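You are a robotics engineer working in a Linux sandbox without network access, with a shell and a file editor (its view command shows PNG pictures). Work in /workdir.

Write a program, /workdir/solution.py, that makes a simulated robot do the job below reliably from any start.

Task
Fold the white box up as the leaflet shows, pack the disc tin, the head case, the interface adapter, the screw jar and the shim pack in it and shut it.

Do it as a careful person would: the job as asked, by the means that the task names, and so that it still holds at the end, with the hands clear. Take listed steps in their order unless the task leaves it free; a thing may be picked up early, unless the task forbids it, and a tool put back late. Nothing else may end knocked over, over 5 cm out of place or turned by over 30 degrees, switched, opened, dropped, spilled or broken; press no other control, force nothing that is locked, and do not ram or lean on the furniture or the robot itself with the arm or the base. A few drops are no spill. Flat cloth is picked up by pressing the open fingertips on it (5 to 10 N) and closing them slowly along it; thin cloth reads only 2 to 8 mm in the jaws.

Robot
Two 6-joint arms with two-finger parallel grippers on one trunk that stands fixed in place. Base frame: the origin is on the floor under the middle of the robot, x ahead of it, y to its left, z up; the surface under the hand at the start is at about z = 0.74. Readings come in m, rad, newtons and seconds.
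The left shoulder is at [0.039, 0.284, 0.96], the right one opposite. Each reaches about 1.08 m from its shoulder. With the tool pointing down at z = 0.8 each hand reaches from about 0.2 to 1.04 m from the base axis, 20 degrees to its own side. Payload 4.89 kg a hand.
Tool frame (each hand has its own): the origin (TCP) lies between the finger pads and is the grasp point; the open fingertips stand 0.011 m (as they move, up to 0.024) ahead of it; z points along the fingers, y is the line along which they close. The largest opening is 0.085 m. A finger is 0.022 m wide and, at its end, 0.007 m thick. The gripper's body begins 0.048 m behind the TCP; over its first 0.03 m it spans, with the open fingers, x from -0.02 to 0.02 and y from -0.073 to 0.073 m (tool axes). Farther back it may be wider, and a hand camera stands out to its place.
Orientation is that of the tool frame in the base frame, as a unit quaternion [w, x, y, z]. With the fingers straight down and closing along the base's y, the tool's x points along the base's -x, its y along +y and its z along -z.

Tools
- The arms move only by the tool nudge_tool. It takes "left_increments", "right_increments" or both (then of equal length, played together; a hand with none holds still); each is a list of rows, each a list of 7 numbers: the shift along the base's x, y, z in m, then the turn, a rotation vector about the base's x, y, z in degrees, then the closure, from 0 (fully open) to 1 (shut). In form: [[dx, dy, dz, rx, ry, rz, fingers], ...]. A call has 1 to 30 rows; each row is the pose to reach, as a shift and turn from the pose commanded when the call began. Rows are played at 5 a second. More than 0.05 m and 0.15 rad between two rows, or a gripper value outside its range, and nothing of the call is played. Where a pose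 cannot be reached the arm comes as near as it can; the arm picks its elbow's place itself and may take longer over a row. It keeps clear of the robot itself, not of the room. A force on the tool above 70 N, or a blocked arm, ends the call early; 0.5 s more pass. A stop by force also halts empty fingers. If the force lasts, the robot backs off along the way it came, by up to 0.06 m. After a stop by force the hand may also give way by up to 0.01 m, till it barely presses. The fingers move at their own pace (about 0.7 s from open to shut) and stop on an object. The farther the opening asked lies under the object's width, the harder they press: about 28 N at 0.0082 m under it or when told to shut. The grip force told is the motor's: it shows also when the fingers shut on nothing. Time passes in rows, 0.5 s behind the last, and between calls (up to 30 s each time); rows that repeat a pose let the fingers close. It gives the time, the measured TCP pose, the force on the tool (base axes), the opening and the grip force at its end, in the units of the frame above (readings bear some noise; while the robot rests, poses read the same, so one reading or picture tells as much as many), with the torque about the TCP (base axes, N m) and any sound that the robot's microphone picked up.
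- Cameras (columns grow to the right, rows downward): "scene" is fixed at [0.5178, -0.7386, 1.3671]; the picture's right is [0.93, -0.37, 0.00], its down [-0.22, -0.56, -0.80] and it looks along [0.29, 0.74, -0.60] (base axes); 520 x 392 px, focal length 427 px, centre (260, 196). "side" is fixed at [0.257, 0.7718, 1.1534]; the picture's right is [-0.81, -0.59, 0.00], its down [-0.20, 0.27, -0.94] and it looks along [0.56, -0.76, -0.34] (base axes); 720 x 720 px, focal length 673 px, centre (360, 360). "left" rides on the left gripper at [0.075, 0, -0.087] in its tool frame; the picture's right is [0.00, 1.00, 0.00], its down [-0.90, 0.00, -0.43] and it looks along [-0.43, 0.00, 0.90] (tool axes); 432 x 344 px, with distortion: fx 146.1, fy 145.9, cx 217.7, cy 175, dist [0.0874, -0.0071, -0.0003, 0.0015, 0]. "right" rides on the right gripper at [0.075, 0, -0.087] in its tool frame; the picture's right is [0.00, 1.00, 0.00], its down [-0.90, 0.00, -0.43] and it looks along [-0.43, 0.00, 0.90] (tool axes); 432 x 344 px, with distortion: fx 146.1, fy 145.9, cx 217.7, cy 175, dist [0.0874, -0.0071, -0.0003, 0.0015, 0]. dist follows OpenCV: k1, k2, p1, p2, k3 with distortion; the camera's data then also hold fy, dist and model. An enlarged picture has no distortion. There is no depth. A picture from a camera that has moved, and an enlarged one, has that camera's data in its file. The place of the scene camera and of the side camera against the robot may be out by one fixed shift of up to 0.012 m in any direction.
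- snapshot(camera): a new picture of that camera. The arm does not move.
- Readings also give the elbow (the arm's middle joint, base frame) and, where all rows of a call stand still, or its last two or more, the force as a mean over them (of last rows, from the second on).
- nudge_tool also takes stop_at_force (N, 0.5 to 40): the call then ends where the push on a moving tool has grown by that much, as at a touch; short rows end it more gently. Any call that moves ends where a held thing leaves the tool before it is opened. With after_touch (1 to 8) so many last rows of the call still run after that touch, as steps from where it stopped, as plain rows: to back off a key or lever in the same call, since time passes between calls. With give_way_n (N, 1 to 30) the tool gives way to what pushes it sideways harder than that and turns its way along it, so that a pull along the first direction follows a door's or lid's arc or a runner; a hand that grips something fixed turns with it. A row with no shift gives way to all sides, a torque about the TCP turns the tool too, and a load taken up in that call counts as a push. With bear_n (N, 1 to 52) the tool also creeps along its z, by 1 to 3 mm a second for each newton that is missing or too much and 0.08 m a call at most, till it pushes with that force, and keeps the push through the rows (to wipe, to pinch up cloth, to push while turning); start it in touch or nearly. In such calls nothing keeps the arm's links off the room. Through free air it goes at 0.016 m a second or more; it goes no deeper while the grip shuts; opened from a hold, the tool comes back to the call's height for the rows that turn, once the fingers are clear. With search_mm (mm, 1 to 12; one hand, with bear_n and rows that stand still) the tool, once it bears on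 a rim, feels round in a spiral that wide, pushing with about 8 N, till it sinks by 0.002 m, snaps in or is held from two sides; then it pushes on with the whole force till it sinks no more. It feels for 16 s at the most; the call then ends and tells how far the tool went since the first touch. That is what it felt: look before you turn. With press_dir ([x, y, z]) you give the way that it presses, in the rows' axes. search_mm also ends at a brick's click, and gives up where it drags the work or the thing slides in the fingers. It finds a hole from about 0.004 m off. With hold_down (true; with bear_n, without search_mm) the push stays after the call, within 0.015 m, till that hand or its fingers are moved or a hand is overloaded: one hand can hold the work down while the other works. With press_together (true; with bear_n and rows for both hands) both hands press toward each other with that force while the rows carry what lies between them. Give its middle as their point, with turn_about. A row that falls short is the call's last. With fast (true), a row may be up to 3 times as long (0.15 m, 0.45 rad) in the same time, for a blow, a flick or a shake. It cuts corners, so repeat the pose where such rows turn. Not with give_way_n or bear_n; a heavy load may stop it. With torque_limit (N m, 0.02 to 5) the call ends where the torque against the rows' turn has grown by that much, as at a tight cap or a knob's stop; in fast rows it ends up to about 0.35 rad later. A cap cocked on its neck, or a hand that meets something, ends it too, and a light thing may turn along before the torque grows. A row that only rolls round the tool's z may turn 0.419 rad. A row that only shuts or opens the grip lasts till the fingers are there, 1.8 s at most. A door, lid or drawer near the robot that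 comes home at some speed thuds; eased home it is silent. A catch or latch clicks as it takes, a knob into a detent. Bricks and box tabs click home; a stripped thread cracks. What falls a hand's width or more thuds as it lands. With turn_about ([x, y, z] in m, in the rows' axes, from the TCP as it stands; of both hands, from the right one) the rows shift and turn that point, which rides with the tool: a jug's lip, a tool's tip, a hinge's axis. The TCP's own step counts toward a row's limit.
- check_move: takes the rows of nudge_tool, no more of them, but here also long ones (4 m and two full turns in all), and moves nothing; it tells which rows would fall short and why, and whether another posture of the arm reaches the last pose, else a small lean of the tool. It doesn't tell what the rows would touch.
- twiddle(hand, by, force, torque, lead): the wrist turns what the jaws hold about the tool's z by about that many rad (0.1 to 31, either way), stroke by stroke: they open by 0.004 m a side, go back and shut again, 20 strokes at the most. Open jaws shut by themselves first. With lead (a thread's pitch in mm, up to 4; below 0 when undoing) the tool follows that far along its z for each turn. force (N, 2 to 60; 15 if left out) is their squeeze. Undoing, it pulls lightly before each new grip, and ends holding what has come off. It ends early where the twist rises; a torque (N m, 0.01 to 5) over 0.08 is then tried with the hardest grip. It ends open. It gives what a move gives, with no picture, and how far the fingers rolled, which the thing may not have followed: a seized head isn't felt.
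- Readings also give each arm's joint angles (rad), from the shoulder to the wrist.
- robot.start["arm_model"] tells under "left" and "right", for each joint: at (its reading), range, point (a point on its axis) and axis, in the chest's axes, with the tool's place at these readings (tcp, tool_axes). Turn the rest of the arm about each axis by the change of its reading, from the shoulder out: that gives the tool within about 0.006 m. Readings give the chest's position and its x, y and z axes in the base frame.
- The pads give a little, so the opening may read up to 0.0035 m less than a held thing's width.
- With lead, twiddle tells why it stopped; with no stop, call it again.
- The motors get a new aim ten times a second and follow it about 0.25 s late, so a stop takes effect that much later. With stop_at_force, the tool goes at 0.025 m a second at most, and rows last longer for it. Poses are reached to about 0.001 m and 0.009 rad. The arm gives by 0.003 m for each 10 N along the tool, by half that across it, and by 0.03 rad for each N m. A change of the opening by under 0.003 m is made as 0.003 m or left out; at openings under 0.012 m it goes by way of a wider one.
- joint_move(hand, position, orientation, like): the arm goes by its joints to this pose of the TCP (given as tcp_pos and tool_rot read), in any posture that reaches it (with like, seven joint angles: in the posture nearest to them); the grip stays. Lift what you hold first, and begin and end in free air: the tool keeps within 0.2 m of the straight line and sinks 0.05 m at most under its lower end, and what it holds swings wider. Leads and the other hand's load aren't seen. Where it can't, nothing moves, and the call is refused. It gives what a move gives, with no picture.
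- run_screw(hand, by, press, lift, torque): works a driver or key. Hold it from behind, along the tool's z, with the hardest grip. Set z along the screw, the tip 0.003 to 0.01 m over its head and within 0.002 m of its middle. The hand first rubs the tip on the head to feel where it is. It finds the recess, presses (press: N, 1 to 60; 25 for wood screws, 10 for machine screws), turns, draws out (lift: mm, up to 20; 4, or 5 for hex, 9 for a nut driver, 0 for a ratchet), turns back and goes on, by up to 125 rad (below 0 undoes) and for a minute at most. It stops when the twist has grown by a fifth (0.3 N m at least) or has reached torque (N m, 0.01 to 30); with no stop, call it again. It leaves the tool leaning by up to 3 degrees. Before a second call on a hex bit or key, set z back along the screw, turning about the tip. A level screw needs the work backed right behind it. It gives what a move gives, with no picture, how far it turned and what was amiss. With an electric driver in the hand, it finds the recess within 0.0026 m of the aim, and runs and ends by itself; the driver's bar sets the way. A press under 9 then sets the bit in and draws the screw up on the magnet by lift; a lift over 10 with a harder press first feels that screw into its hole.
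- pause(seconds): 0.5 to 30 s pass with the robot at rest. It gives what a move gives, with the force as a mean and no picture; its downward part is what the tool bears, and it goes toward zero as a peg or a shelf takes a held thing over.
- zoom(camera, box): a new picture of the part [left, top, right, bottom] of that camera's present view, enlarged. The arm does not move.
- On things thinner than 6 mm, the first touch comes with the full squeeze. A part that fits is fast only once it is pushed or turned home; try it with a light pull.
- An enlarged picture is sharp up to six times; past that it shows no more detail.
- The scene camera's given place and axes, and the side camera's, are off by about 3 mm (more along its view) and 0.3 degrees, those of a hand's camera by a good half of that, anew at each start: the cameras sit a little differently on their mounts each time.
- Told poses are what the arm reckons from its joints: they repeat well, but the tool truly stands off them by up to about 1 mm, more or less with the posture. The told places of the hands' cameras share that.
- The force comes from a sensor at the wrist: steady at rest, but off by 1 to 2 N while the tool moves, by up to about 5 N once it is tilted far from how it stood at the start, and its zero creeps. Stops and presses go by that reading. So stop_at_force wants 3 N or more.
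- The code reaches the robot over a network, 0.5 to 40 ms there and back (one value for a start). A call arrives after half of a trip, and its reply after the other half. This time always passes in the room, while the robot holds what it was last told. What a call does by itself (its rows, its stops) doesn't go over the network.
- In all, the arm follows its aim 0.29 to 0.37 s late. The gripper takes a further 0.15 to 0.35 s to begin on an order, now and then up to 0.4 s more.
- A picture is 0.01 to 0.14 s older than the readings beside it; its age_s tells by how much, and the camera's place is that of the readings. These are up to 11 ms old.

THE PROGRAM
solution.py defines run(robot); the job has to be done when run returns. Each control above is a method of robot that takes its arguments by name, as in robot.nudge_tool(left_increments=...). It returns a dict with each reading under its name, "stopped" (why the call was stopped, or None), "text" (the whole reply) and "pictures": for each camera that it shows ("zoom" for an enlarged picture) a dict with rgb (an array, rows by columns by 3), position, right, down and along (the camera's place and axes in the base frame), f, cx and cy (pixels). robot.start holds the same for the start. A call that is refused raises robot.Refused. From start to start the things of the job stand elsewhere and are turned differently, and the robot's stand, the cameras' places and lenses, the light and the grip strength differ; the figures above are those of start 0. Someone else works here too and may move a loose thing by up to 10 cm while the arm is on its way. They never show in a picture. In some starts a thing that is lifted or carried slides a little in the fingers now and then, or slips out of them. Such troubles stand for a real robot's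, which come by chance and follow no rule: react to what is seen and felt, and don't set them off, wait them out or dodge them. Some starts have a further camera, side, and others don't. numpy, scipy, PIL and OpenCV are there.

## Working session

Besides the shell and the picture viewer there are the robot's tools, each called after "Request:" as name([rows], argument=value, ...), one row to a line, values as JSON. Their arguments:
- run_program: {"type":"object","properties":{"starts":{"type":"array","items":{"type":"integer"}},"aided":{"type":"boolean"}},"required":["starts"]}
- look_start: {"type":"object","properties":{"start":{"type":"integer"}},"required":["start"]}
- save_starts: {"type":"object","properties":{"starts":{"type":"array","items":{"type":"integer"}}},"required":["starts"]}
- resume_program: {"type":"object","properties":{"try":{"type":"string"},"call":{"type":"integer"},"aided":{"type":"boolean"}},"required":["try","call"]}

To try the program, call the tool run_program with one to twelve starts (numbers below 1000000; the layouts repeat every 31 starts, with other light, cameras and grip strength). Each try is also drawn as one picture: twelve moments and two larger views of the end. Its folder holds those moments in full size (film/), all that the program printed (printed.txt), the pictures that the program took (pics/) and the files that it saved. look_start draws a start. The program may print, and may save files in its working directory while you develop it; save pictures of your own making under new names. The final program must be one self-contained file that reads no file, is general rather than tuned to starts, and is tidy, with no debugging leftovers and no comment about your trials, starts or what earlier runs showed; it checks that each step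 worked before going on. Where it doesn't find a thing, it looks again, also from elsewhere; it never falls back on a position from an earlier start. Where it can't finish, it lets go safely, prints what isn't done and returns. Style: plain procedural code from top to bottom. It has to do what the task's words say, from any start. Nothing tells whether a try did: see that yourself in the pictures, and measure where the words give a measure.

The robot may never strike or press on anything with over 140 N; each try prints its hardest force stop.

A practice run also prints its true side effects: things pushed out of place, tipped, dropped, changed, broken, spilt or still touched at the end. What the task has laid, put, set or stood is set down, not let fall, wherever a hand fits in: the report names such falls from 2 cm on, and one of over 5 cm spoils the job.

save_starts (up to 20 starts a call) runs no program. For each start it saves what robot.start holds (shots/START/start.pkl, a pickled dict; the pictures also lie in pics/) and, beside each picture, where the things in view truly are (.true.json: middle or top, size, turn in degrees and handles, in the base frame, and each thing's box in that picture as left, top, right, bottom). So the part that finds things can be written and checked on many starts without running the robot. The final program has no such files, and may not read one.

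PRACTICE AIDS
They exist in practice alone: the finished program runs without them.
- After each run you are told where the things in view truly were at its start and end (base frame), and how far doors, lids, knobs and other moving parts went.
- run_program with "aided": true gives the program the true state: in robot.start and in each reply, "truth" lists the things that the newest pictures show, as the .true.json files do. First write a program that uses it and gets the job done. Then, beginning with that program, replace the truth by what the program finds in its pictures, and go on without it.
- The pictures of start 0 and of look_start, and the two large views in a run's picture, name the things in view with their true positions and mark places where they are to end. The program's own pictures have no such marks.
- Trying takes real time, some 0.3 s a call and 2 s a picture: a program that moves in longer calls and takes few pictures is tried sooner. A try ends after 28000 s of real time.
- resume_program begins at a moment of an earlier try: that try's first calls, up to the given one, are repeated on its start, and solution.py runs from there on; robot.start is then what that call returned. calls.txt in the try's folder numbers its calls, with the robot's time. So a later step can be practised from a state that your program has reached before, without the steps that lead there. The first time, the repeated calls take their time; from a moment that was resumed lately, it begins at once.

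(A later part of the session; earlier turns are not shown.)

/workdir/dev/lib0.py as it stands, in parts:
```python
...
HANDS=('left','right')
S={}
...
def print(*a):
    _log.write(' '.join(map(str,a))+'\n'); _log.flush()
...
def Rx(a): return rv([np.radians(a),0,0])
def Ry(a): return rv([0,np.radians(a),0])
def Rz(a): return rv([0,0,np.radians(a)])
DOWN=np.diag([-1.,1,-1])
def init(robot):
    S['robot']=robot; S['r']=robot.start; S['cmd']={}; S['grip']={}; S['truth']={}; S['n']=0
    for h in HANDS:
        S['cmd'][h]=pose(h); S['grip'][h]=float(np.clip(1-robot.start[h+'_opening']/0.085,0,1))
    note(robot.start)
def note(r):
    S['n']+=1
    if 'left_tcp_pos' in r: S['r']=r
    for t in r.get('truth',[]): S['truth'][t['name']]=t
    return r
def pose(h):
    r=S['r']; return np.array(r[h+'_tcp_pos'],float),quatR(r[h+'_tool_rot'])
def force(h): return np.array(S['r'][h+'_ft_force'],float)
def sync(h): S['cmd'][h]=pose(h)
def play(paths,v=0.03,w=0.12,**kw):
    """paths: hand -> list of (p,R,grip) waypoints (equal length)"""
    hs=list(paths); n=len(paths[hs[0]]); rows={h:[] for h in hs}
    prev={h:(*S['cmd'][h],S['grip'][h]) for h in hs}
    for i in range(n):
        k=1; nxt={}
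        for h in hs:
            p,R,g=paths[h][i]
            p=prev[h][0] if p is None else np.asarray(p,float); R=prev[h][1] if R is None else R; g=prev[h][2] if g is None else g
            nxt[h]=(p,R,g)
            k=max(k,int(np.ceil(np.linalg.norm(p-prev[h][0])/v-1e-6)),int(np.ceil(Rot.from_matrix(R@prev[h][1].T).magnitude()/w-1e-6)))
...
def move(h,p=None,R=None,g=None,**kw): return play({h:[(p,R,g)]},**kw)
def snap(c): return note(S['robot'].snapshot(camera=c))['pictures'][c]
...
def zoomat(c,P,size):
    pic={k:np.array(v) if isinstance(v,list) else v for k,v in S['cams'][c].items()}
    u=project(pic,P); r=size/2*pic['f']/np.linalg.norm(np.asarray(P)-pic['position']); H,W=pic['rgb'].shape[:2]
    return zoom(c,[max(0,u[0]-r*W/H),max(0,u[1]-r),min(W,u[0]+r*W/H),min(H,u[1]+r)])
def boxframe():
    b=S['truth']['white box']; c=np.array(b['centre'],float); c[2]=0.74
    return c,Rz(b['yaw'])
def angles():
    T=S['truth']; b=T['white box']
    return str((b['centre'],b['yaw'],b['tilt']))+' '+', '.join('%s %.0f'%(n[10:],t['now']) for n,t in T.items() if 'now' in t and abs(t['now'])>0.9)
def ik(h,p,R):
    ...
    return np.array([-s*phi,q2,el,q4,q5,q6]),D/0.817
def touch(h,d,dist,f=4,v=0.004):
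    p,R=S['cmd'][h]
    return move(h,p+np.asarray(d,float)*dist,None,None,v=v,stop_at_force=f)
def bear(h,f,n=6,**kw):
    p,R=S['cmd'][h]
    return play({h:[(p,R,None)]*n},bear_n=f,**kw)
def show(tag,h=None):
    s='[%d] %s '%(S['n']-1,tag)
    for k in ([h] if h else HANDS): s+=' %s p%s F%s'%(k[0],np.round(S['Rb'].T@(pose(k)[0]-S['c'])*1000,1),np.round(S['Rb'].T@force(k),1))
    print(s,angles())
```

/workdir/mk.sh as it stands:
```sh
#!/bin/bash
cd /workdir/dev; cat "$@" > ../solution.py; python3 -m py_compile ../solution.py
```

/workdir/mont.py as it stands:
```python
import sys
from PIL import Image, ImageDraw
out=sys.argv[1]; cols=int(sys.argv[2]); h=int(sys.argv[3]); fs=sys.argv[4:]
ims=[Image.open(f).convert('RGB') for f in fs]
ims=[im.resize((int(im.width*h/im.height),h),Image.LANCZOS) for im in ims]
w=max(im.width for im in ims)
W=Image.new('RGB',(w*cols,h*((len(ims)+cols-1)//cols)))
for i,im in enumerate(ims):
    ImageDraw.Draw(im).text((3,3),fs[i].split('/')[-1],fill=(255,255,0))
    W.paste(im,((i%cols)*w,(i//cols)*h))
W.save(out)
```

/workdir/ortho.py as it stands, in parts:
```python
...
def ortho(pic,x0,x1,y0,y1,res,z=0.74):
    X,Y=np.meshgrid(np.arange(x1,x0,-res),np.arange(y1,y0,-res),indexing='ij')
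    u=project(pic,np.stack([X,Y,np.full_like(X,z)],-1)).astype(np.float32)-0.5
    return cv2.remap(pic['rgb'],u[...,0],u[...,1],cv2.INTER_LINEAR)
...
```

View /workdir/m.png

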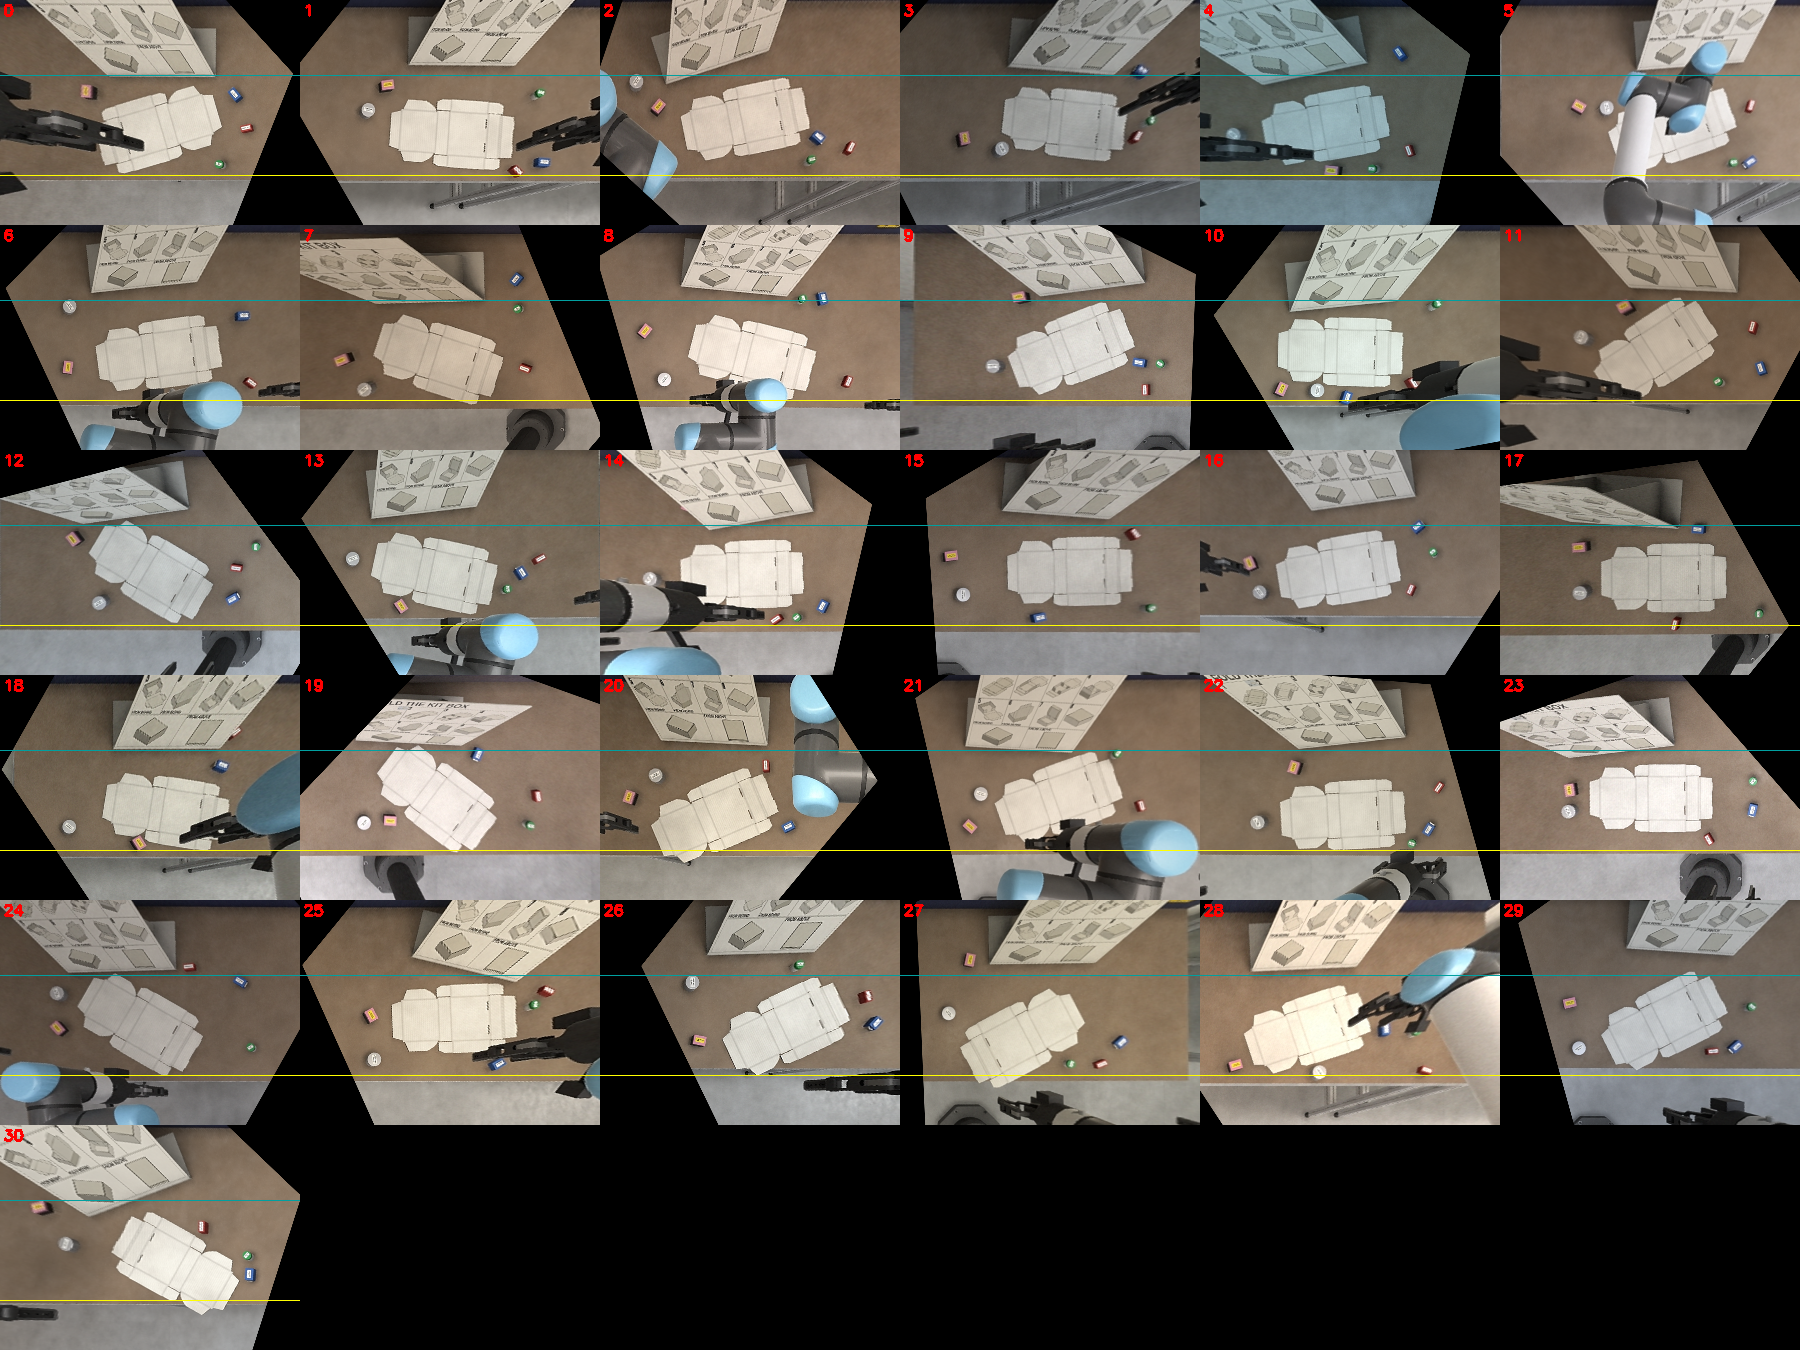

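```bash
cd /workdir/dev; cat > e8.py <<'E'
def run(robot):
    init(robot); S['cams']=robot.start['pictures']
    c,Rb=boxframe(); S['c'],S['Rb']=c,Rb
    B=lambda x,y,z: c+Rb@np.array([x,y,z])/1000
    loc=lambda h: Rb.T@(pose(h)[0]-c)*1000
    RL=Rb@Rx(-25)@Rz(-90)@DOWN
    Y=-35
    play({'left':[(B(40,55,120),RL,1),(B(40,55,33),RL,1)],'right':[(B(-150,Y,150),Rb@DOWN,1),(B(-150,Y,60),None,1)]},v=0.045)
    bear('left',40,n=5,hold_down=True,press_dir=[0,0,-1]); show('hold')
    for kind,inter,dz in (('x',3.2,0.0),('h5',6,0.3)):
        if kind=='x': RR=Rb@DOWN; off=np.array([-11,0,24]); g=1
        else:
            RR=Rb@Ry(-int(kind[1:]))@Rz(90)@DOWN; g=0; off=-Rb.T@RR@np.array([0,42.5,11])
        xe=-134.7+(Rb.T@(boxframe()[0]-c))[0]*1000
        play({'right':[(B(*(off+[xe-5,Y,25])),RR,g),(B(*(off+[xe-5,Y,5])),RR,g)]},w=0.145)
        sync('right'); touch('right',[0,0,-1],0.012,f=3); z0=loc('right')[2]+dz; x0=xe+off[0]
        print(kind,inter,dz,'table at',round(z0-dz-off[2],1))
        for u in (0,1,2,3,4,6,9):
            move('right',B(x0+inter+u*u/97,Y,z0+u),v=0.003); show('up %d'%u,'right'); print(S['truth']['white box left side']['now'])
    move('right',[0.55,-0.15,0.85],Ry(-45)@Rz(90)@DOWN,1,w=0.145)
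    p,R=pose('left'); sync('left')
    move('left',p+[0,0,0.003]); bear('left',10,n=3,hold_down=True,press_dir=[0,0,-1]); show('hold')
    p,R=pose('left'); 
    move('left',p+[-0.085,0,0],v=0.015,bear_n=10,hold_down=True,press_dir=[0,0,-1]); show('slid')
    zoomat('side',B(-100,0,30),0.3)
E
/workdir/mk.sh lib0.py e8.py
```

```text
(no output)
```

Request:
run_program(starts=[23], aided=true)

```text
start 23: the program ran to its end; ended at 32 s after 25 calls; force stops 0; side effects: kit box is still touched; picture: runs/011_start23/film.png
truly, at the start (base frame, m): white box middle [0.803, -0.069, 0.741], turned 0.0 degrees; disc tin middle [0.756, 0.311, 0.748], turned 27.0 degrees; white box inside top [0.803, -0.068, 0.743], turned 0.0 degrees; head case middle [0.84, 0.305, 0.749], turned -173.0 degrees; interface adapter middle [0.757, -0.41, 0.748], turned 166.0 degrees; screw jar middle [0.874, -0.413, 0.75], turned 143.0 degrees; shim pack middle [0.643, -0.237, 0.748], turned 30.0 degrees; white box left lid wing middle [0.704, 0.13, 0.741], turned to 0.0 degrees (shut 90.0, open 0.0); white box lid flap middle [0.804, 0.218, 0.741], turned to 0.0 degrees (shut 90.0, open 0.0); white box lid middle [0.804, 0.127, 0.741], turned to 0.0 degrees (shut 90.0, open 0.0); white box inner wall middle [0.803, -0.225, 0.741], turned to 0.0 degrees (shut 90.0, open 0.0); white box left front ear middle [0.693, -0.172, 0.741], turned to -0.0 degrees (shut 90.0, open 0.0); white box wall top middle [0.803, -0.198, 0.741], turned to -0.0 degrees (shut 90.0, open 0.0); white box left back ear middle [0.693, 0.031, 0.741], turned to 0.0 degrees (shut 90.0, open 0.0); white box front wall middle [0.803, -0.17, 0.741], turned to -0.0 degrees (shut 90.0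, open 0.0); white box back wall middle [0.804, 0.031, 0.741], turned to -0.0 degrees (shut 90.0, open 0.0)
truly, at the end (base frame, m): white box middle [0.806, -0.07, 0.741], turned 0.0 degrees; disc tin middle [0.756, 0.311, 0.748], turned 27.0 degrees; white box inside top [0.806, -0.068, 0.743], turned 0.0 degrees; head case middle [0.84, 0.305, 0.749], turned -173.0 degrees; interface adapter middle [0.757, -0.41, 0.748], turned 166.0 degrees; screw jar middle [0.874, -0.413, 0.75], turned 143.0 degrees; shim pack middle [0.643, -0.237, 0.748], turned 30.0 degrees; white box back wall middle [0.805, 0.031, 0.742], turned to 0.1 degrees (shut 90.0, open 0.0); white box left back ear middle [0.695, 0.03, 0.742], turned to 0.1 degrees (shut 90.0, open 0.0); white box left side middle [0.695, -0.07, 0.742], turned to 0.2 degrees (shut 90.0, open 0.0); white box lid middle [0.805, 0.126, 0.742], turned to -0.1 degrees (shut 90.0, open 0.0); white box left lid wing middle [0.704, 0.129, 0.742], turned to -0.0 degrees (shut 90.0, open 0.0); white box right back ear middle [0.916, 0.031, 0.742], turned to 0.4 degrees (shut 90.0, open 0.0); white box front wall middle [0.806, -0.171, 0.742], turned to -0.0 degrees (shut 90.0, open 0.0); white box right side middle [0.916, -0.069, 0.742], turned to 0.2 degrees (shut 90.0, open 0.0); white box left front ear middle [0.695, -0.173, 0.742], turned to -0.0 degrees (shut 90.0, open 0.0)
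truly, parts that move: white box left lid wing turns from 90 (shut) to 0 (open) degrees: 0 at the start, 0 to 0 on the way, -0 at the end; white box lid flap turns from 90 (shut) to 0 (open) degrees: 0 at the start, 0 to 0 on the way, 0 at the end; white box lid turns from 90 (shut) to 0 (open) degrees: 0 at the start, -0.1 to 0 on the way, -0.1 at the end; white box inner wall turns from 90 (shut) to 0 (open) degrees: 0 at the start, 0 to 0 on the way, 0 at the end; white box left front ear turns from 90 (shut) to 0 (open) degrees: -0 at the start, -0 to -0 on the way, -0 at the end; white box wall top turns from 90 (shut) to 0 (open) degrees: -0 at the start, -0 to -0 on the way, -0 at the end; white box left back ear turns from 90 (shut) to 0 (open) degrees: 0 at the start, 0 to 0.1 on the way, 0.1 at the end; white box front wall turns from 90 (shut) to 0 (open) degrees: -0 at the start, -0 to -0 on the way, -0 at the end
```

```bash
cd /workdir; for d in $(ls -d runs/* | tail -1); do cat $d/log.txt | cut -c1-200; done
```

```text
[2] hold  l p[40.1 55.1 28.1] F[-13.2   4.3  37.6] r p[-150.8  -34.9   61. ] F[ 0.1 -0.2  0.7] ([0.803, -0.069, 0.741], 0.0, 0) 
x 3.2 0.0 table at -0.3
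[5] up 0  r p[-144.9  -34.6   23.8] F[-5.2  1.3  1.7] ([0.804, -0.07, 0.741], 0.0, 0) 
0.0
[6] up 1  r p[-144.8  -34.7   24. ] F[-5.1  0.2 -0.2] ([0.804, -0.07, 0.741], 0.0, 0) 
0.2
[7] up 2  r p[-144.7  -34.7   24. ] F[-5.   0.1 -0.2] ([0.804, -0.07, 0.741], 0.0, 0) 
0.3
[8] up 3  r p[-144.8  -34.6   25.2] F[-5.   0.1 -0.4] ([0.804, -0.07, 0.741], 0.0, 0) left side 2
1.5
[9] up 4  r p[-144.5  -34.7   25.8] F[-4.6 -0.1 -0.8] ([0.804, -0.07, 0.741], 0.0, 0) left side 2
2.5
[10] up 6  r p[-144.2  -34.8   28.1] F[-4.6  0.5 -2.1] ([0.804, -0.07, 0.741], 0.0, 0) left side 5
5.1
[11] up 9  r p[-143.9  -35.    31.5] F[-4.5  0.  -1.2] ([0.804, -0.07, 0.741], 0.0, 0) left side 7
6.7
h5 6 0.3 table at -0.5
[14] up 0  r p[-91.  -34.7  13.7] F[-13.3  -0.3   2.7] ([0.804, -0.07, 0.741], 0.0, 0) 
0.8
[15] up 1  r p[-90.6 -34.9  13.7] F[-12.7  -0.3   0.9] ([0.805, -0.07, 0.741], 0.0, 0) 
0.9
[16] up 2  r p[-90.3 -35.   14.1] F[-11.   -1.9   0.4] ([0.805, -0.07, 0.741], 0.0, 0) 
0.9
[17] up 3  r p[-90.  -35.1  15.3] F[-10.8  -1.9  -0.4] ([0.805, -0.07, 0.741], 0.0, 0) left side 2
2.5
[18] up 4  r p[-89.9 -35.3  16.1] F[-10.5  -1.7  -0.7] ([0.805, -0.07, 0.741], 0.0, 0) left side 4
3.6
[19] up 6  r p[-89.3 -35.4  18.3] F[-11.   -2.2  -1.2] ([0.805, -0.07, 0.741], 0.0, 0) left side 6
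5.9
[20] up 9  r p[-88.8 -35.3  20.9] F[-9.9 -1.8 -1.2] ([0.806, -0.07, 0.741], 0.0, 0) left side 9
9.4
[23] hold  l p[41.8 54.7 28.7] F[ 2.2 -0.6 10.3] r p[-252.7  -80.9  109.5] F[0.4 2.4 0.5] ([0.806, -0.07, 0.741], 0.0, 0) 
[24] slid  l p[-42.   55.3  28.9] F[3.9 1.6 8.8] r p[-252.6  -80.8  109.4] F[0.4 2.3 0.6] ([0.806, -0.07, 0.741], 0.0, 0) 
```

```bash
cd /workdir/dev; cat > e9.py <<'E'
def run(robot):
    init(robot); S['cams']={'side':snap('side')}; snap('scene')
    c,Rb=np.array([0.806,-0.070,0.74]),np.eye(3); S['c'],S['Rb']=c,Rb
    B=lambda x,y,z: c+Rb@np.array([x,y,z])/1000
    loc=lambda h: Rb.T@(pose(h)[0]-c)*1000
    S['grip']['left']=1; S['grip']['right']=0
    p0=loc('right'); t0=np.radians(9.4)
    for aa in ((12,15),(18,21,25),(28,31,35)):
        play({'right':[(B(*(p0+48.5*np.array([np.cos(t0)-np.cos(np.radians(a)),0,np.sin(np.radians(a))-np.sin(t0)]))),None,None) for a in aa]},v=0.002); show('arc %d'%aa[-1],'right')
    zoomat('side',B(-100,0,30),0.2)
    move('right',S['cmd']['right'][0]+[-0.025,0,0.003]); show('off','right')
    sync('right')
    R=Rb@Ry(-30)@Rz(90)@DOWN; off=-Rb.T@R@np.array([0,7,24])*[-1,1,1]
    off=-R@np.array([0,0,24])
    play({'right':[(B(*(off+[-165,-35,60])),R,0),(None,None,1),(None,None,1),(None,None,1),(B(*(off+[-160,-35,8])),R,1)]},w=0.145)
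    for x,z in ((-130,8),(-118,15),(-105,22),(-95,28),(-85,30),(-75,28),(-65,24),(-55,18)):
        if x>-100: R=Rb@Ry(-50)@Rz(90)@DOWN; off=-R@np.array([0,0,24])
        play({'right':[(B(*(off+[-140,-35,z])),R,1),(B(*(off+[x,-35,z])),R,1)]},v=0.015); show('push %d'%x,'right')
        move('right',B(*(off+[-150,-35,z])),v=0.04); show('back','right')
    note(robot.pause(seconds=8)); show('later')
    zoomat('side',B(-100,0,30),0.25)
E
/workdir/mk.sh lib0.py e9.py; sed -n 18,22p ../runs/011_start23/calls.txt
```

```text
18 24.4 s nudge_tool
19 25.2 s nudge_tool
20 26.2 s nudge_tool
21 28.3 s nudge_tool
22 29.1 s nudge_tool
```

Request:
resume_program(try="011_start23", call=20, aided=true)

```text
start 23: the program ran to its end; ended at 66 s after 26 calls; force stops 0; side effects: kit box is still touched; picture: runs/012_start23/film.png
truly, at the start (base frame, m): white box middle [0.803, -0.069, 0.741], turned 0.0 degrees; disc tin middle [0.756, 0.311, 0.748], turned 27.0 degrees; white box inside top [0.803, -0.068, 0.743], turned 0.0 degrees; head case middle [0.84, 0.305, 0.749], turned -173.0 degrees; interface adapter middle [0.757, -0.41, 0.748], turned 166.0 degrees; screw jar middle [0.874, -0.413, 0.75], turned 143.0 degrees; shim pack middle [0.643, -0.237, 0.748], turned 30.0 degrees; white box left lid wing middle [0.704, 0.13, 0.741], turned to 0.0 degrees (shut 90.0, open 0.0); white box lid flap middle [0.804, 0.218, 0.741], turned to 0.0 degrees (shut 90.0, open 0.0); white box lid middle [0.804, 0.127, 0.741], turned to 0.0 degrees (shut 90.0, open 0.0); white box inner wall middle [0.803, -0.225, 0.741], turned to 0.0 degrees (shut 90.0, open 0.0); white box left front ear middle [0.693, -0.172, 0.741], turned to -0.0 degrees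 (shut 90.0, open 0.0); white box wall top middle [0.803, -0.198, 0.741], turned to -0.0 degrees (shut 90.0, open 0.0); white box left back ear middle [0.693, 0.031, 0.741], turned to 0.0 degrees (shut 90.0, open 0.0); white box front wall middle [0.803, -0.17, 0.741], turned to -0.0 degrees (shut 90.0, open 0.0); white box back wall middle [0.804, 0.031, 0.741], turned to -0.0 degrees (shut 90.0, open 0.0)
truly, at the end (base frame, m): white box middle [0.807, -0.07, 0.741], turned 0.0 degrees; disc tin middle [0.756, 0.311, 0.748], turned 27.0 degrees; white box inside top [0.806, -0.068, 0.743], turned 0.0 degrees; head case middle [0.84, 0.305, 0.749], turned -173.0 degrees; interface adapter middle [0.757, -0.41, 0.748], turned 166.0 degrees; screw jar middle [0.874, -0.413, 0.75], turned 143.0 degrees; shim pack middle [0.643, -0.237, 0.748], turned 30.0 degrees; white box back wall middle [0.806, 0.031, 0.741], turned to 0.2 degrees (shut 90.0, open 0.0); white box left side middle [0.696, -0.071, 0.744], turned to 6.0 degrees (shut 90.0, open 0.0); white box right back ear middle [0.916, 0.031, 0.742], turned to 0.4 degrees (shut 90.0, open 0.0); white box right side middle [0.917, -0.07, 0.742], turned to 0.2 degrees (shut 90.0, open 0.0); white box left front ear middle [0.697, -0.173, 0.744], turned to -0.0 degrees (shut 90.0, open 0.0); white box lid middle [0.806, 0.126, 0.742], turned to -0.2 degrees (shut 90.0, open 0.0); white box left back ear middle [0.696, 0.03, 0.744], turned to 0.1 degrees (shut 90.0, open 0.0); white box right lid wing middle [0.906, 0.13, 0.742], turned to 0.0 degrees (shut 90.0, open 0.0); white box front wall middle [0.807, -0.171, 0.742], turned to -0.0 degrees (shut 90.0, open 0.0)
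truly, parts that move: white box left lid wing turns from 90 (shut) to 0 (open) degrees: 0 at the start, 0 to 0 on the way, 0 at the end; white box lid flap turns from 90 (shut) to 0 (open) degrees: 0 at the start, 0 to 0 on the way, 0 at the end; white box lid turns from 90 (shut) to 0 (open) degrees: 0 at the start, -0.2 to 0 on the way, -0.2 at the end; white box inner wall turns from 90 (shut) to 0 (open) degrees: 0 at the start, 0 to 0 on the way, -0 at the end; white box left front ear turns from 90 (shut) to 0 (open) degrees: -0 at the start, -0 to -0 on the way, -0 at the end; white box wall top turns from 90 (shut) to 0 (open) degrees: -0 at the start, -0 to -0 on the way, -0 at the end; white box left back ear turns from 90 (shut) to 0 (open) degrees: 0 at the start, 0 to 0.1 on the way, 0.1 at the end; white box front wall turns from 90 (shut) to 0 (open) degrees: -0 at the start, -0 to -0 on the way, -0 at the end
```

```bash
cd /workdir; for d in $(ls -d runs/* | tail -1); do cat $d/log.txt | cut -c1-200; done; python3 mont.py m.png 2 450 $d/pics/*zoom.png
```

```text
[3] arc 15  r p[-90.8 -34.2  25.4] F[-9.  -3.  -2.2] ([0.806, -0.07, 0.741], 0.0, 0) left side 14
[4] arc 25  r p[-87.7 -34.   34.1] F[-8.8 -1.3 -1.1] ([0.806, -0.07, 0.741], 0.0, 0) left side 24
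[5] arc 35  r p[-80.8 -33.5  42.9] F[ 0.1  0.3 -0.5] ([0.806, -0.07, 0.741], 0.0, 0) left side 7
[7] off  r p[-105.2  -34.1   45.8] F[1.1 0.1 0.1] ([0.806, -0.07, 0.741], 0.0, 0) left side 7
[9] push -130  r p[-142.6  -34.3   29.2] F[-0.8  1.   1.7] ([0.806, -0.07, 0.741], 0.0, 0) left side 5
[10] back  r p[-162.7  -34.8   29.4] F[0.9 0.7 0.5] ([0.806, -0.07, 0.741], 0.0, 0) left side 6
[11] push -118  r p[-130.5  -34.5   36.3] F[-0.3  1.2  0.1] ([0.806, -0.07, 0.741], 0.0, 0) left side 6
[12] back  r p[-162.8  -34.3   35.9] F[0.6 0.4 0.7] ([0.806, -0.07, 0.741], 0.0, 0) left side 6
[13] push -105  r p[-117.3  -34.5   43.5] F[-0.1  1.   0.9] ([0.806, -0.07, 0.741], 0.0, 0) left side 6
[14] back  r p[-162.6  -34.9   43.1] F[0.6 0.6 0.7] ([0.806, -0.07, 0.741], 0.0, 0) left side 6
[15] push -95  r p[-113.8  -34.4   43.2] F[0.  1.8 0.9] ([0.806, -0.07, 0.741], 0.0, 0) left side 6
[16] back  r p[-168.5  -34.2   43.7] F[0.2 1.3 0.8] ([0.806, -0.07, 0.741], 0.0, 0) left side 6
[17] push -85  r p[-103.9  -34.8   45.7] F[0.2 1.4 0.9] ([0.806, -0.07, 0.741], 0.0, 0) left side 6
[18] back  r p[-168.7  -34.8   45.6] F[1.  2.  0.5] ([0.806, -0.07, 0.741], 0.0, 0) left side 6
[19] push -75  r p[-93.5 -34.9  43.3] F[-0.8  2.   0.9] ([0.806, -0.07, 0.741], 0.0, 0) left side 6
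[20] back  r p[-168.6  -34.7   43.2] F[-0.3  1.5  0.5] ([0.806, -0.07, 0.741], 0.0, 0) left side 6
[21] push -65  r p[-83.5 -35.   39.5] F[-0.6  1.4  0.8] ([0.806, -0.07, 0.741], 0.0, 0) left side 6
[22] back  r p[-168.8  -34.7   39.6] F[0.4 1.9 0.7] ([0.806, -0.07, 0.741], 0.0, 0) left side 6
[23] push -55  r p[-73.8 -34.7  33.7] F[-0.5  2.   0.7] ([0.806, -0.07, 0.741], 0.0, 0) left side 6
[24] back  r p[-168.4  -34.6   34. ] F[0.1 2.1 0.8] ([0.806, -0.07, 0.741], 0.0, 0) left side 6
[25] later  l p[39.5 55.7 28.5] F[-4.2  2.1 39.6] r p[-168.2  -34.5   34. ] F[0.1 2.  1.1] ([0.807, -0.07, 0.741], 0.0, 0) left side 6
```

```bash
cd /workdir
python3 - <<'E'
import pickle,numpy as np
from ortho import *
d=pickle.load(open('shots/1/start.pkl','rb'))
for c in ('scene','side','left','right'):
    im=ortho(d['pictures'][c],0.55,0.61,0.0,0.1,0.002).astype(float).mean(1)
    print(c,[(round(0.61-0.002*i,3),int(v[0]-v[2]),int(v.mean())) for i,v in enumerate(im) if 11<i<22])
E
cd dev; cat > e10.py <<'E'
def run(robot):
    init(robot); S['cams']=robot.start['pictures']
    c,Rb=boxframe(); S['c'],S['Rb']=c,Rb
    B=lambda x,y,z: c+Rb@np.array([x,y,z])/1000
    RL=Rb@Rz(-90)@DOWN; RR=Rb@Rz(90)@DOWN
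    play({'left':[(B(0,285,120),RL,0),(B(0,285,20),RL,0)],'right':[(B(0,-155,120),RR,0),(B(0,-155,20),RR,0)]},v=0.045,w=0.145)
    for h in HANDS:
        bear(h,6,n=3,hold_down=True)
    show('hold')
    d=np.array([-0.03,0.03,0])
    play({h:[(S['cmd'][h][0]+d,None,None)] for h in HANDS},v=0.01); show('dragged')
    play({h:[(S['cmd'][h][0]+[0,0,0.015],None,None)] for h in HANDS},v=0.01)
    c,Rb=boxframe()
    play({'left':[(B(0,324,25),RL,0),(B(0,324,12),RL,0)],'right':[(B(0,-196,25),RR,0),(B(0,-196,12),RR,0)]},v=0.02)
    play({'left':[(B(0,318,12),RL,0)],'right':[(B(0,-190,12),RR,0)]},v=0.002); show('near')
    play({'left':[(None,None,None)]*4,'right':[(None,None,None)]*4},bear_n=4,press_together=True); show('clamped')
    c2=np.array([0.577+0.0615,0.05,0.74]); path={}
    for h in HANDS:
        p,R=S['cmd'][h]; q=Rb.T@(p-c)
        path[h]=[(c+(c2-c)*t+Rz(t*4)@Rb@q,Rz(t*4)@R,None) for t in np.linspace(0,1,12)]
    play(path,v=0.02); show('moved')
    snap('side')
E
/workdir/mk.sh lib0.py e10.py
```

```text
scene [(0.586, 44, 121), (0.584, 43, 121), (0.582, 38, 120), (0.58, 30, 121), (0.578, 19, 138), (0.576, 11, 143), (0.574, 7, 143), (0.572, 6, 147), (0.57, 7, 118), (0.568, 7, 92)]
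side [(0.586, 31, 107), (0.584, 24, 102), (0.582, 9, 119), (0.58, -1, 140), (0.578, -4, 123), (0.576, -4, 125), (0.574, -4, 126), (0.572, -4, 126), (0.57, -4, 127), (0.568, -4, 127)]
left [(0.586, 37, 123), (0.584, 33, 123), (0.582, 27, 120), (0.58, 20, 120), (0.578, 12, 135), (0.576, 8, 135), (0.574, 5, 126), (0.572, 5, 115), (0.57, 5, 114), (0.568, 6, 115)]
right [(0.586, 3, 12), (0.584, 3, 11), (0.582, 2, 9), (0.58, 1, 9), (0.578, 0, 8), (0.576, 0, 6), (0.574, 0, 5), (0.572, 0, 2), (0.57, 0, 1), (0.568, 0, 0)]
```

Request:
run_program(starts=[1], aided=true)

```text
start 1: the program ran to its end; ended at 16 s after 10 calls; force stops 0; side effects: kit box inner is still touched; kit box flap is still touched; picture: runs/013_start1/film.png
truly, at the start (base frame, m): white box middle [0.762, -0.059, 0.741], turned -4.0 degrees; disc tin middle [0.851, 0.344, 0.748], turned -104.0 degrees; white box inside top [0.762, -0.057, 0.743], turned -4.0 degrees; head case middle [0.949, 0.269, 0.749], turned 97.0 degrees; interface adapter middle [0.648, -0.348, 0.748], turned -95.0 degrees; screw jar middle [0.916, -0.324, 0.75], turned 75.0 degrees; shim pack middle [0.614, -0.242, 0.748], turned 46.0 degrees; white box inner wall middle [0.752, -0.214, 0.741], turned to 0.0 degrees (shut 90.0, open 0.0); white box wall top middle [0.754, -0.187, 0.741], turned to -0.0 degrees (shut 90.0, open 0.0); white box front wall middle [0.755, -0.16, 0.741], turned to -0.0 degrees (shut 90.0, open 0.0); white box left front ear middle [0.645, -0.154, 0.741], turned to -0.0 degrees (shut 90.0, open 0.0); white box right front ear middle [0.866, -0.169, 0.741], turned to -0.0 degrees (shut 90.0, open 0.0); white box left lid wing middle [0.676, 0.146, 0.741],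 turned to 0.0 degrees (shut 90.0, open 0.0); white box left back ear middle [0.659, 0.048, 0.741], turned to 0.0 degrees (shut 90.0, open 0.0); white box left side middle [0.652, -0.052, 0.741], turned to 0.0 degrees (shut 90.0, open 0.0); white box lid middle [0.775, 0.137, 0.741], turned to 0.0 degrees (shut 90.0, open 0.0)
truly, at the end (base frame, m): white box middle [0.648, 0.05, 0.742], turned -1.0 degrees; disc tin middle [0.851, 0.344, 0.748], turned -104.0 degrees; white box inside top [0.648, 0.051, 0.743], turned -1.0 degrees; head case middle [0.949, 0.269, 0.749], turned 97.0 degrees; interface adapter middle [0.648, -0.348, 0.748], turned -95.0 degrees; screw jar middle [0.916, -0.324, 0.75], turned 75.0 degrees; shim pack middle [0.614, -0.242, 0.748], turned 46.0 degrees; white box lid flap middle [0.651, 0.337, 0.742], turned to -0.1 degrees (shut 90.0, open 0.0); white box inner wall middle [0.647, -0.105, 0.742], turned to -0.0 degrees (shut 90.0, open 0.0); white box wall top middle [0.647, -0.078, 0.742], turned to -0.0 degrees (shut 90.0, open 0.0); white box front wall middle [0.647, -0.051, 0.742], turned to 0.0 degrees (shut 90.0, open 0.0); white box lid middle [0.65, 0.246, 0.742], turned to 0.0 degrees (shut 90.0, open 0.0); white box left front ear middle [0.537, -0.052, 0.742], turned to 0.0 degrees (shut 90.0, open 0.0); white box left lid wing middle [0.55, 0.25, 0.742], turned to 0.0 degrees (shut 90.0, open 0.0); white box right front ear middle [0.758, -0.054, 0.742], turned to 0.0 degrees (shut 90.0, open 0.0); white box right lid wing middle [0.751, 0.248, 0.742], turned to 0.0 degrees (shut 90.0, open 0.0)
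truly, parts that move: white box inner wall turns from 90 (shut) to 0 (open) degrees: 0 at the start, 0 to 0 on the way, -0 at the end; white box wall top turns from 90 (shut) to 0 (open) degrees: -0 at the start, -0 to -0 on the way, -0 at the end; white box front wall turns from 90 (shut) to 0 (open) degrees: -0 at the start, -0 to -0 on the way, 0 at the end; white box left front ear turns from 90 (shut) to 0 (open) degrees: -0 at the start, -0 to -0 on the way, 0 at the end; white box right front ear turns from 90 (shut) to 0 (open) degrees: -0 at the start, -0 to -0 on the way, 0 at the end; white box left lid wing turns from 90 (shut) to 0 (open) degrees: 0 at the start, 0 to 0 on the way, 0 at the end; white box left back ear turns from 90 (shut) to 0 (open) degrees: 0 at the start, 0 to 0 on the way, 0 at the end; white box left side turns from 90 (shut) to 0 (open) degrees: 0 at the start, 0 to 0 on the way, 0 at the end
```

```bash
cd /workdir; for d in $(ls -d runs/* | tail -1); do cat $d/log.txt | cut -c1-300; done
```

```text
[3] hold  l p[  0.4 284.6  14. ] F[-0.3  0.4  5.4] r p[  -0.4 -154.9   13.9] F[-0.   0.1  0.7] ([0.762, -0.059, 0.742], -4.0, 0) 
[4] dragged  l p[-31.2 312.   13.4] F[ 1.5 -1.7  4.4] r p[ -32.2 -127.1   14.1] F[-0.1 -0.3  0.2] ([0.762, -0.059, 0.742], -4.0, 0) 
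[7] near  l p[ -0.3 319.8  11.1] F[0.8 4.8 4.7] r p[  -0.2 -190.3   12.3] F[ 0.4 -1.2  0. ] ([0.762, -0.058, 0.742], -4.0, 0) 
[8] clamped  l p[ -0.3 319.8  11.1] F[0.7 4.5 4.9] r p[  -0.1 -190.2   12.4] F[ 0.6 -1.   0.1] ([0.762, -0.058, 0.742], -4.0, 0) 
[9] moved  l p[-153.8  417.8   11. ] F[0.7 2.2 3.3] r p[-117.   -90.9   11.7] F[ 1.  -4.  -0.5] ([0.648, 0.05, 0.742], -1.0, 0) 
```

```bash
cd /workdir
cd dev; python3 - <<'E'
s=open('lib0.py').read()
s=s.replace("    hs=list(paths); n=len","    for h in paths: sync(h)\n    hs=list(paths); n=len")
s=s.replace("def touch(h,d,dist,f=4,v=0.004):\n    p,R=S['cmd'][h]","def touch(h,d,dist,f=4,v=0.004):\n    p,R=pose(h)")
s=s.replace("    p,R=S['cmd'][h]\n    return play({h:[(p,R,None)]*n}","    p,R=pose(h)\n    return play({h:[(p,R,None)]*n}")
s=s.replace("def play(paths,v=0.03,w=0.12","def play(paths,v=0.045,w=0.145")
s=s.replace("S['grip'][h]=float(np.clip(1-robot.start[h+'_opening']/0.085,0,1))","S['grip'][h]=float(np.clip(1-robot.start[h+'_opening']/0.085,0,1)) if robot.start[h+'_opening']>0.006 else 1.0")
s=s.replace("    for t in r.get('truth',[]): S['truth'][t['name']]=t","    for t in r.get('truth',[]): S['truth'][t['name']]=t; t['n']=S['n']")
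s=s.replace("'%s %.0f'%(n[10:],t['now']) for n,t in T.items() if 'now' in t and abs(t['now'])>0.9)","'%s %.0f%s'%(''.join(w[0].upper()+w[1:2] for w in n[10:].split()),t['now'],'' if t['n']==S['n'] else '?') for n,t in sorted(T.items()) if 'now' in t and abs(t['now'])>1.9)")
s=s.replace("np.round(S['Rb'].T@(pose(k)[0]-S['c'])*1000,1),np.round(S['Rb'].T@force(k),1))","np.round(S['Rb'].T@(pose(k)[0]-S['c'])*1000).astype(int),np.round(S['Rb'].T@force(k),1))")
s+='''
UP=np.array([0,0,1.])
def unit(v): v=np.asarray(v,float); return v/np.linalg.norm(v)
def orient(z,x):
    z=unit(z); x=unit(np.asarray(x,float)-z*(z@x)); return np.stack([x,np.cross(z,x),z],1)
def lean(az,tilt,cam=1):
    """wrist displaced toward azimuth az (box frame); cam=1: camera on the upper side"""
    u=np.array([np.cos(np.radians(az)),np.sin(np.radians(az)),0]); a=np.radians(tilt)
    return orient(-u*np.sin(a)-UP*np.cos(a),cam*(-u*np.cos(a)+UP*np.sin(a)))
def at(P,R,pt=(0,0,24),g=None):
    """waypoint that puts the tool point pt (mm) on the box-frame point P (mm)"""
    return S['c']+S['Rb']@(np.asarray(P,float)-R@np.asarray(pt,float))/1000,S['Rb']@R,g
def rel(h,d,g=None): return pose(h)[0]+S['Rb']@np.asarray(d,float)/1000,None,g
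def reframe(): S['c'],S['Rb']=boxframe()
def look(cam,P=(0,0,30),size=0.35):
    if cam not in S['cams']: S['cams'][cam]=snap(cam)
    zoomat(cam,S['c']+S['Rb']@np.array(P)/1000,size)
def hold(h,P,R,f=20,g=1):
    low=(11*np.sign(-R[2,0]) if abs(R[2,0])>0.02 else 0,0,24)
    play({h:[at(np.add(P,[0,0,70]),R,low,g),at(np.add(P,[0,0,22]),R,low,g)]})
    play({h:[at(np.add(P,[0,0,1]),R,low,g)]},v=0.006)
    bear(h,f,n=4,hold_down=True,press_dir=[0,0,-1])
def corner(H,u,L,th,tilt,s=12.5):
    t=np.radians(th); a=np.radians(tilt); e=u*np.cos(t)+UP*np.sin(t); n=u*np.sin(t)-UP*np.cos(t)
    return np.asarray(H,float)+L*e+1.5*n-s*(e if th>90-tilt else u*np.sin(a)+UP*np.cos(a))
'''
open('lib0.py','w').write(s)
E
cat > e11.py <<'E'
def run(robot):
    init(robot); S['cams']={}; reframe()
    play({'left':[rel('left',[0,8,0]),rel('left',[0,8,100],1)],'right':[rel('right',[0,-8,0]),rel('right',[0,-8,100],1)]},v=0.03)
    reframe(); X=np.array([1.,0,0])
    RA=lean(-90,20,-1); RB=lean(0,45,1); cb=(11,0,24)
    play({'right':[at([-115,0,90],RA),at([-115,0,12],RA,(11,0,24))],'left':[at([175,30,110],RB,cb),at([160,30,40],RB,cb)]})
    play({'right':[at([-115,0,-9],RA,(11,0,24))]},v=0.005); show('seesaw')
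    look('side')
    play({'left':[at([150,30,18],RB,cb),at([115,30,18],RB,cb)]},v=0.015); show('under')
    play({'right':[at([-115,0,20],RA,(11,0,24))]},v=0.006); show('released')
    hold('right',[-5,-45,3],RA); show('held'); look('side')
    H=[86.5,30,1.5]; th=36
    for to in (60,80,95,105,115,125):
        play({'left':[at(corner(H,X,48.2,a,45),RB,cb) for a in np.arange(th,to+1,4)]+[at(corner(H,X,48.2,to,45),RB,cb)]},v=0.01); show('fold %d'%to,'left')
        th=max(45,to-45)
        play({'left':[at(corner(H,X,48.2,th,45),RB,cb)]},v=0.015); show('back','left')
    note(robot.pause(seconds=6)); show('later')
    look('side')
E
/workdir/mk.sh lib0.py e11.py
```

```text
(no output)
```

Request:
resume_program(try="013_start1", call=9, aided=true)

```text
start 1: the program ran to its end; ended at 49 s after 25 calls; force stops 0; side effects: kit box is still touched; picture: runs/014_start1/film.png
truly, at the start (base frame, m): white box middle [0.762, -0.059, 0.741], turned -4.0 degrees; disc tin middle [0.851, 0.344, 0.748], turned -104.0 degrees; white box inside top [0.762, -0.057, 0.743], turned -4.0 degrees; head case middle [0.949, 0.269, 0.749], turned 97.0 degrees; interface adapter middle [0.648, -0.348, 0.748], turned -95.0 degrees; screw jar middle [0.916, -0.324, 0.75], turned 75.0 degrees; shim pack middle [0.614, -0.242, 0.748], turned 46.0 degrees; white box inner wall middle [0.752, -0.214, 0.741], turned to 0.0 degrees (shut 90.0, open 0.0); white box wall top middle [0.754, -0.187, 0.741], turned to -0.0 degrees (shut 90.0, open 0.0); white box front wall middle [0.755, -0.16, 0.741], turned to -0.0 degrees (shut 90.0, open 0.0); white box left front ear middle [0.645, -0.154, 0.741], turned to -0.0 degrees (shut 90.0, open 0.0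); white box right front ear middle [0.866, -0.169, 0.741], turned to -0.0 degrees (shut 90.0, open 0.0); white box left lid wing middle [0.676, 0.146, 0.741], turned to 0.0 degrees (shut 90.0, open 0.0); white box left back ear middle [0.659, 0.048, 0.741], turned to 0.0 degrees (shut 90.0, open 0.0); white box left side middle [0.652, -0.052, 0.741], turned to 0.0 degrees (shut 90.0, open 0.0); white box lid middle [0.775, 0.137, 0.741], turned to 0.0 degrees (shut 90.0, open 0.0)
truly, at the end (base frame, m): white box middle [0.649, 0.05, 0.741], turned -1.0 degrees; disc tin middle [0.851, 0.344, 0.748], turned -104.0 degrees; white box inside top [0.649, 0.052, 0.743], turned -1.0 degrees; head case middle [0.949, 0.269, 0.749], turned 97.0 degrees; interface adapter middle [0.648, -0.348, 0.748], turned -95.0 degrees; screw jar middle [0.916, -0.324, 0.75], turned 75.0 degrees; shim pack middle [0.614, -0.242, 0.748], turned 46.0 degrees; white box front wall middle [0.648, -0.051, 0.742], turned to 0.0 degrees (shut 90.0, open 0.0); white box right back ear middle [0.76, 0.149, 0.742], turned to 0.1 degrees (shut 90.0, open 0.0); white box wall top middle [0.647, -0.078, 0.742], turned to -0.0 degrees (shut 90.0, open 0.0); white box inner wall middle [0.647, -0.105, 0.742], turned to -0.0 degrees (shut 90.0, open 0.0); white box left side middle [0.538, 0.051, 0.741], turned to -0.9 degrees (shut 90.0, open 0.0); white box left front ear middle [0.537, -0.052, 0.741], turned to 0.0 degrees (shut 90.0, open 0.0); white box right side middle [0.759, 0.049, 0.742], turned to 0.1 degrees (shut 90.0, open 0.0); white box right front ear middle [0.758, -0.054, 0.742], turned to 0.0 degrees (shut 90.0, open 0.0); white box right lid wing middle [0.751, 0.248, 0.742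], turned to 0.0 degrees (shut 90.0, open 0.0)
truly, parts that move: white box inner wall turns from 90 (shut) to 0 (open) degrees: 0 at the start, 0 to 0 on the way, -0 at the end; white box wall top turns from 90 (shut) to 0 (open) degrees: -0 at the start, -0 to -0 on the way, -0 at the end; white box front wall turns from 90 (shut) to 0 (open) degrees: -0 at the start, -0 to -0 on the way, 0 at the end; white box left front ear turns from 90 (shut) to 0 (open) degrees: -0 at the start, -0 to -0 on the way, 0 at the end; white box right front ear turns from 90 (shut) to 0 (open) degrees: -0 at the start, -0 to -0 on the way, 0 at the end; white box left lid wing turns from 90 (shut) to 0 (open) degrees: 0 at the start, 0 to 0 on the way, 0 at the end; white box left back ear turns from 90 (shut) to 0 (open) degrees: 0 at the start, 0 to 0.1 on the way, 0.1 at the end; white box left side turns from 90 (shut) to 0 (open) degrees: 0 at the start, -0.9 to 0.1 on the way, -0.9 at the end
```

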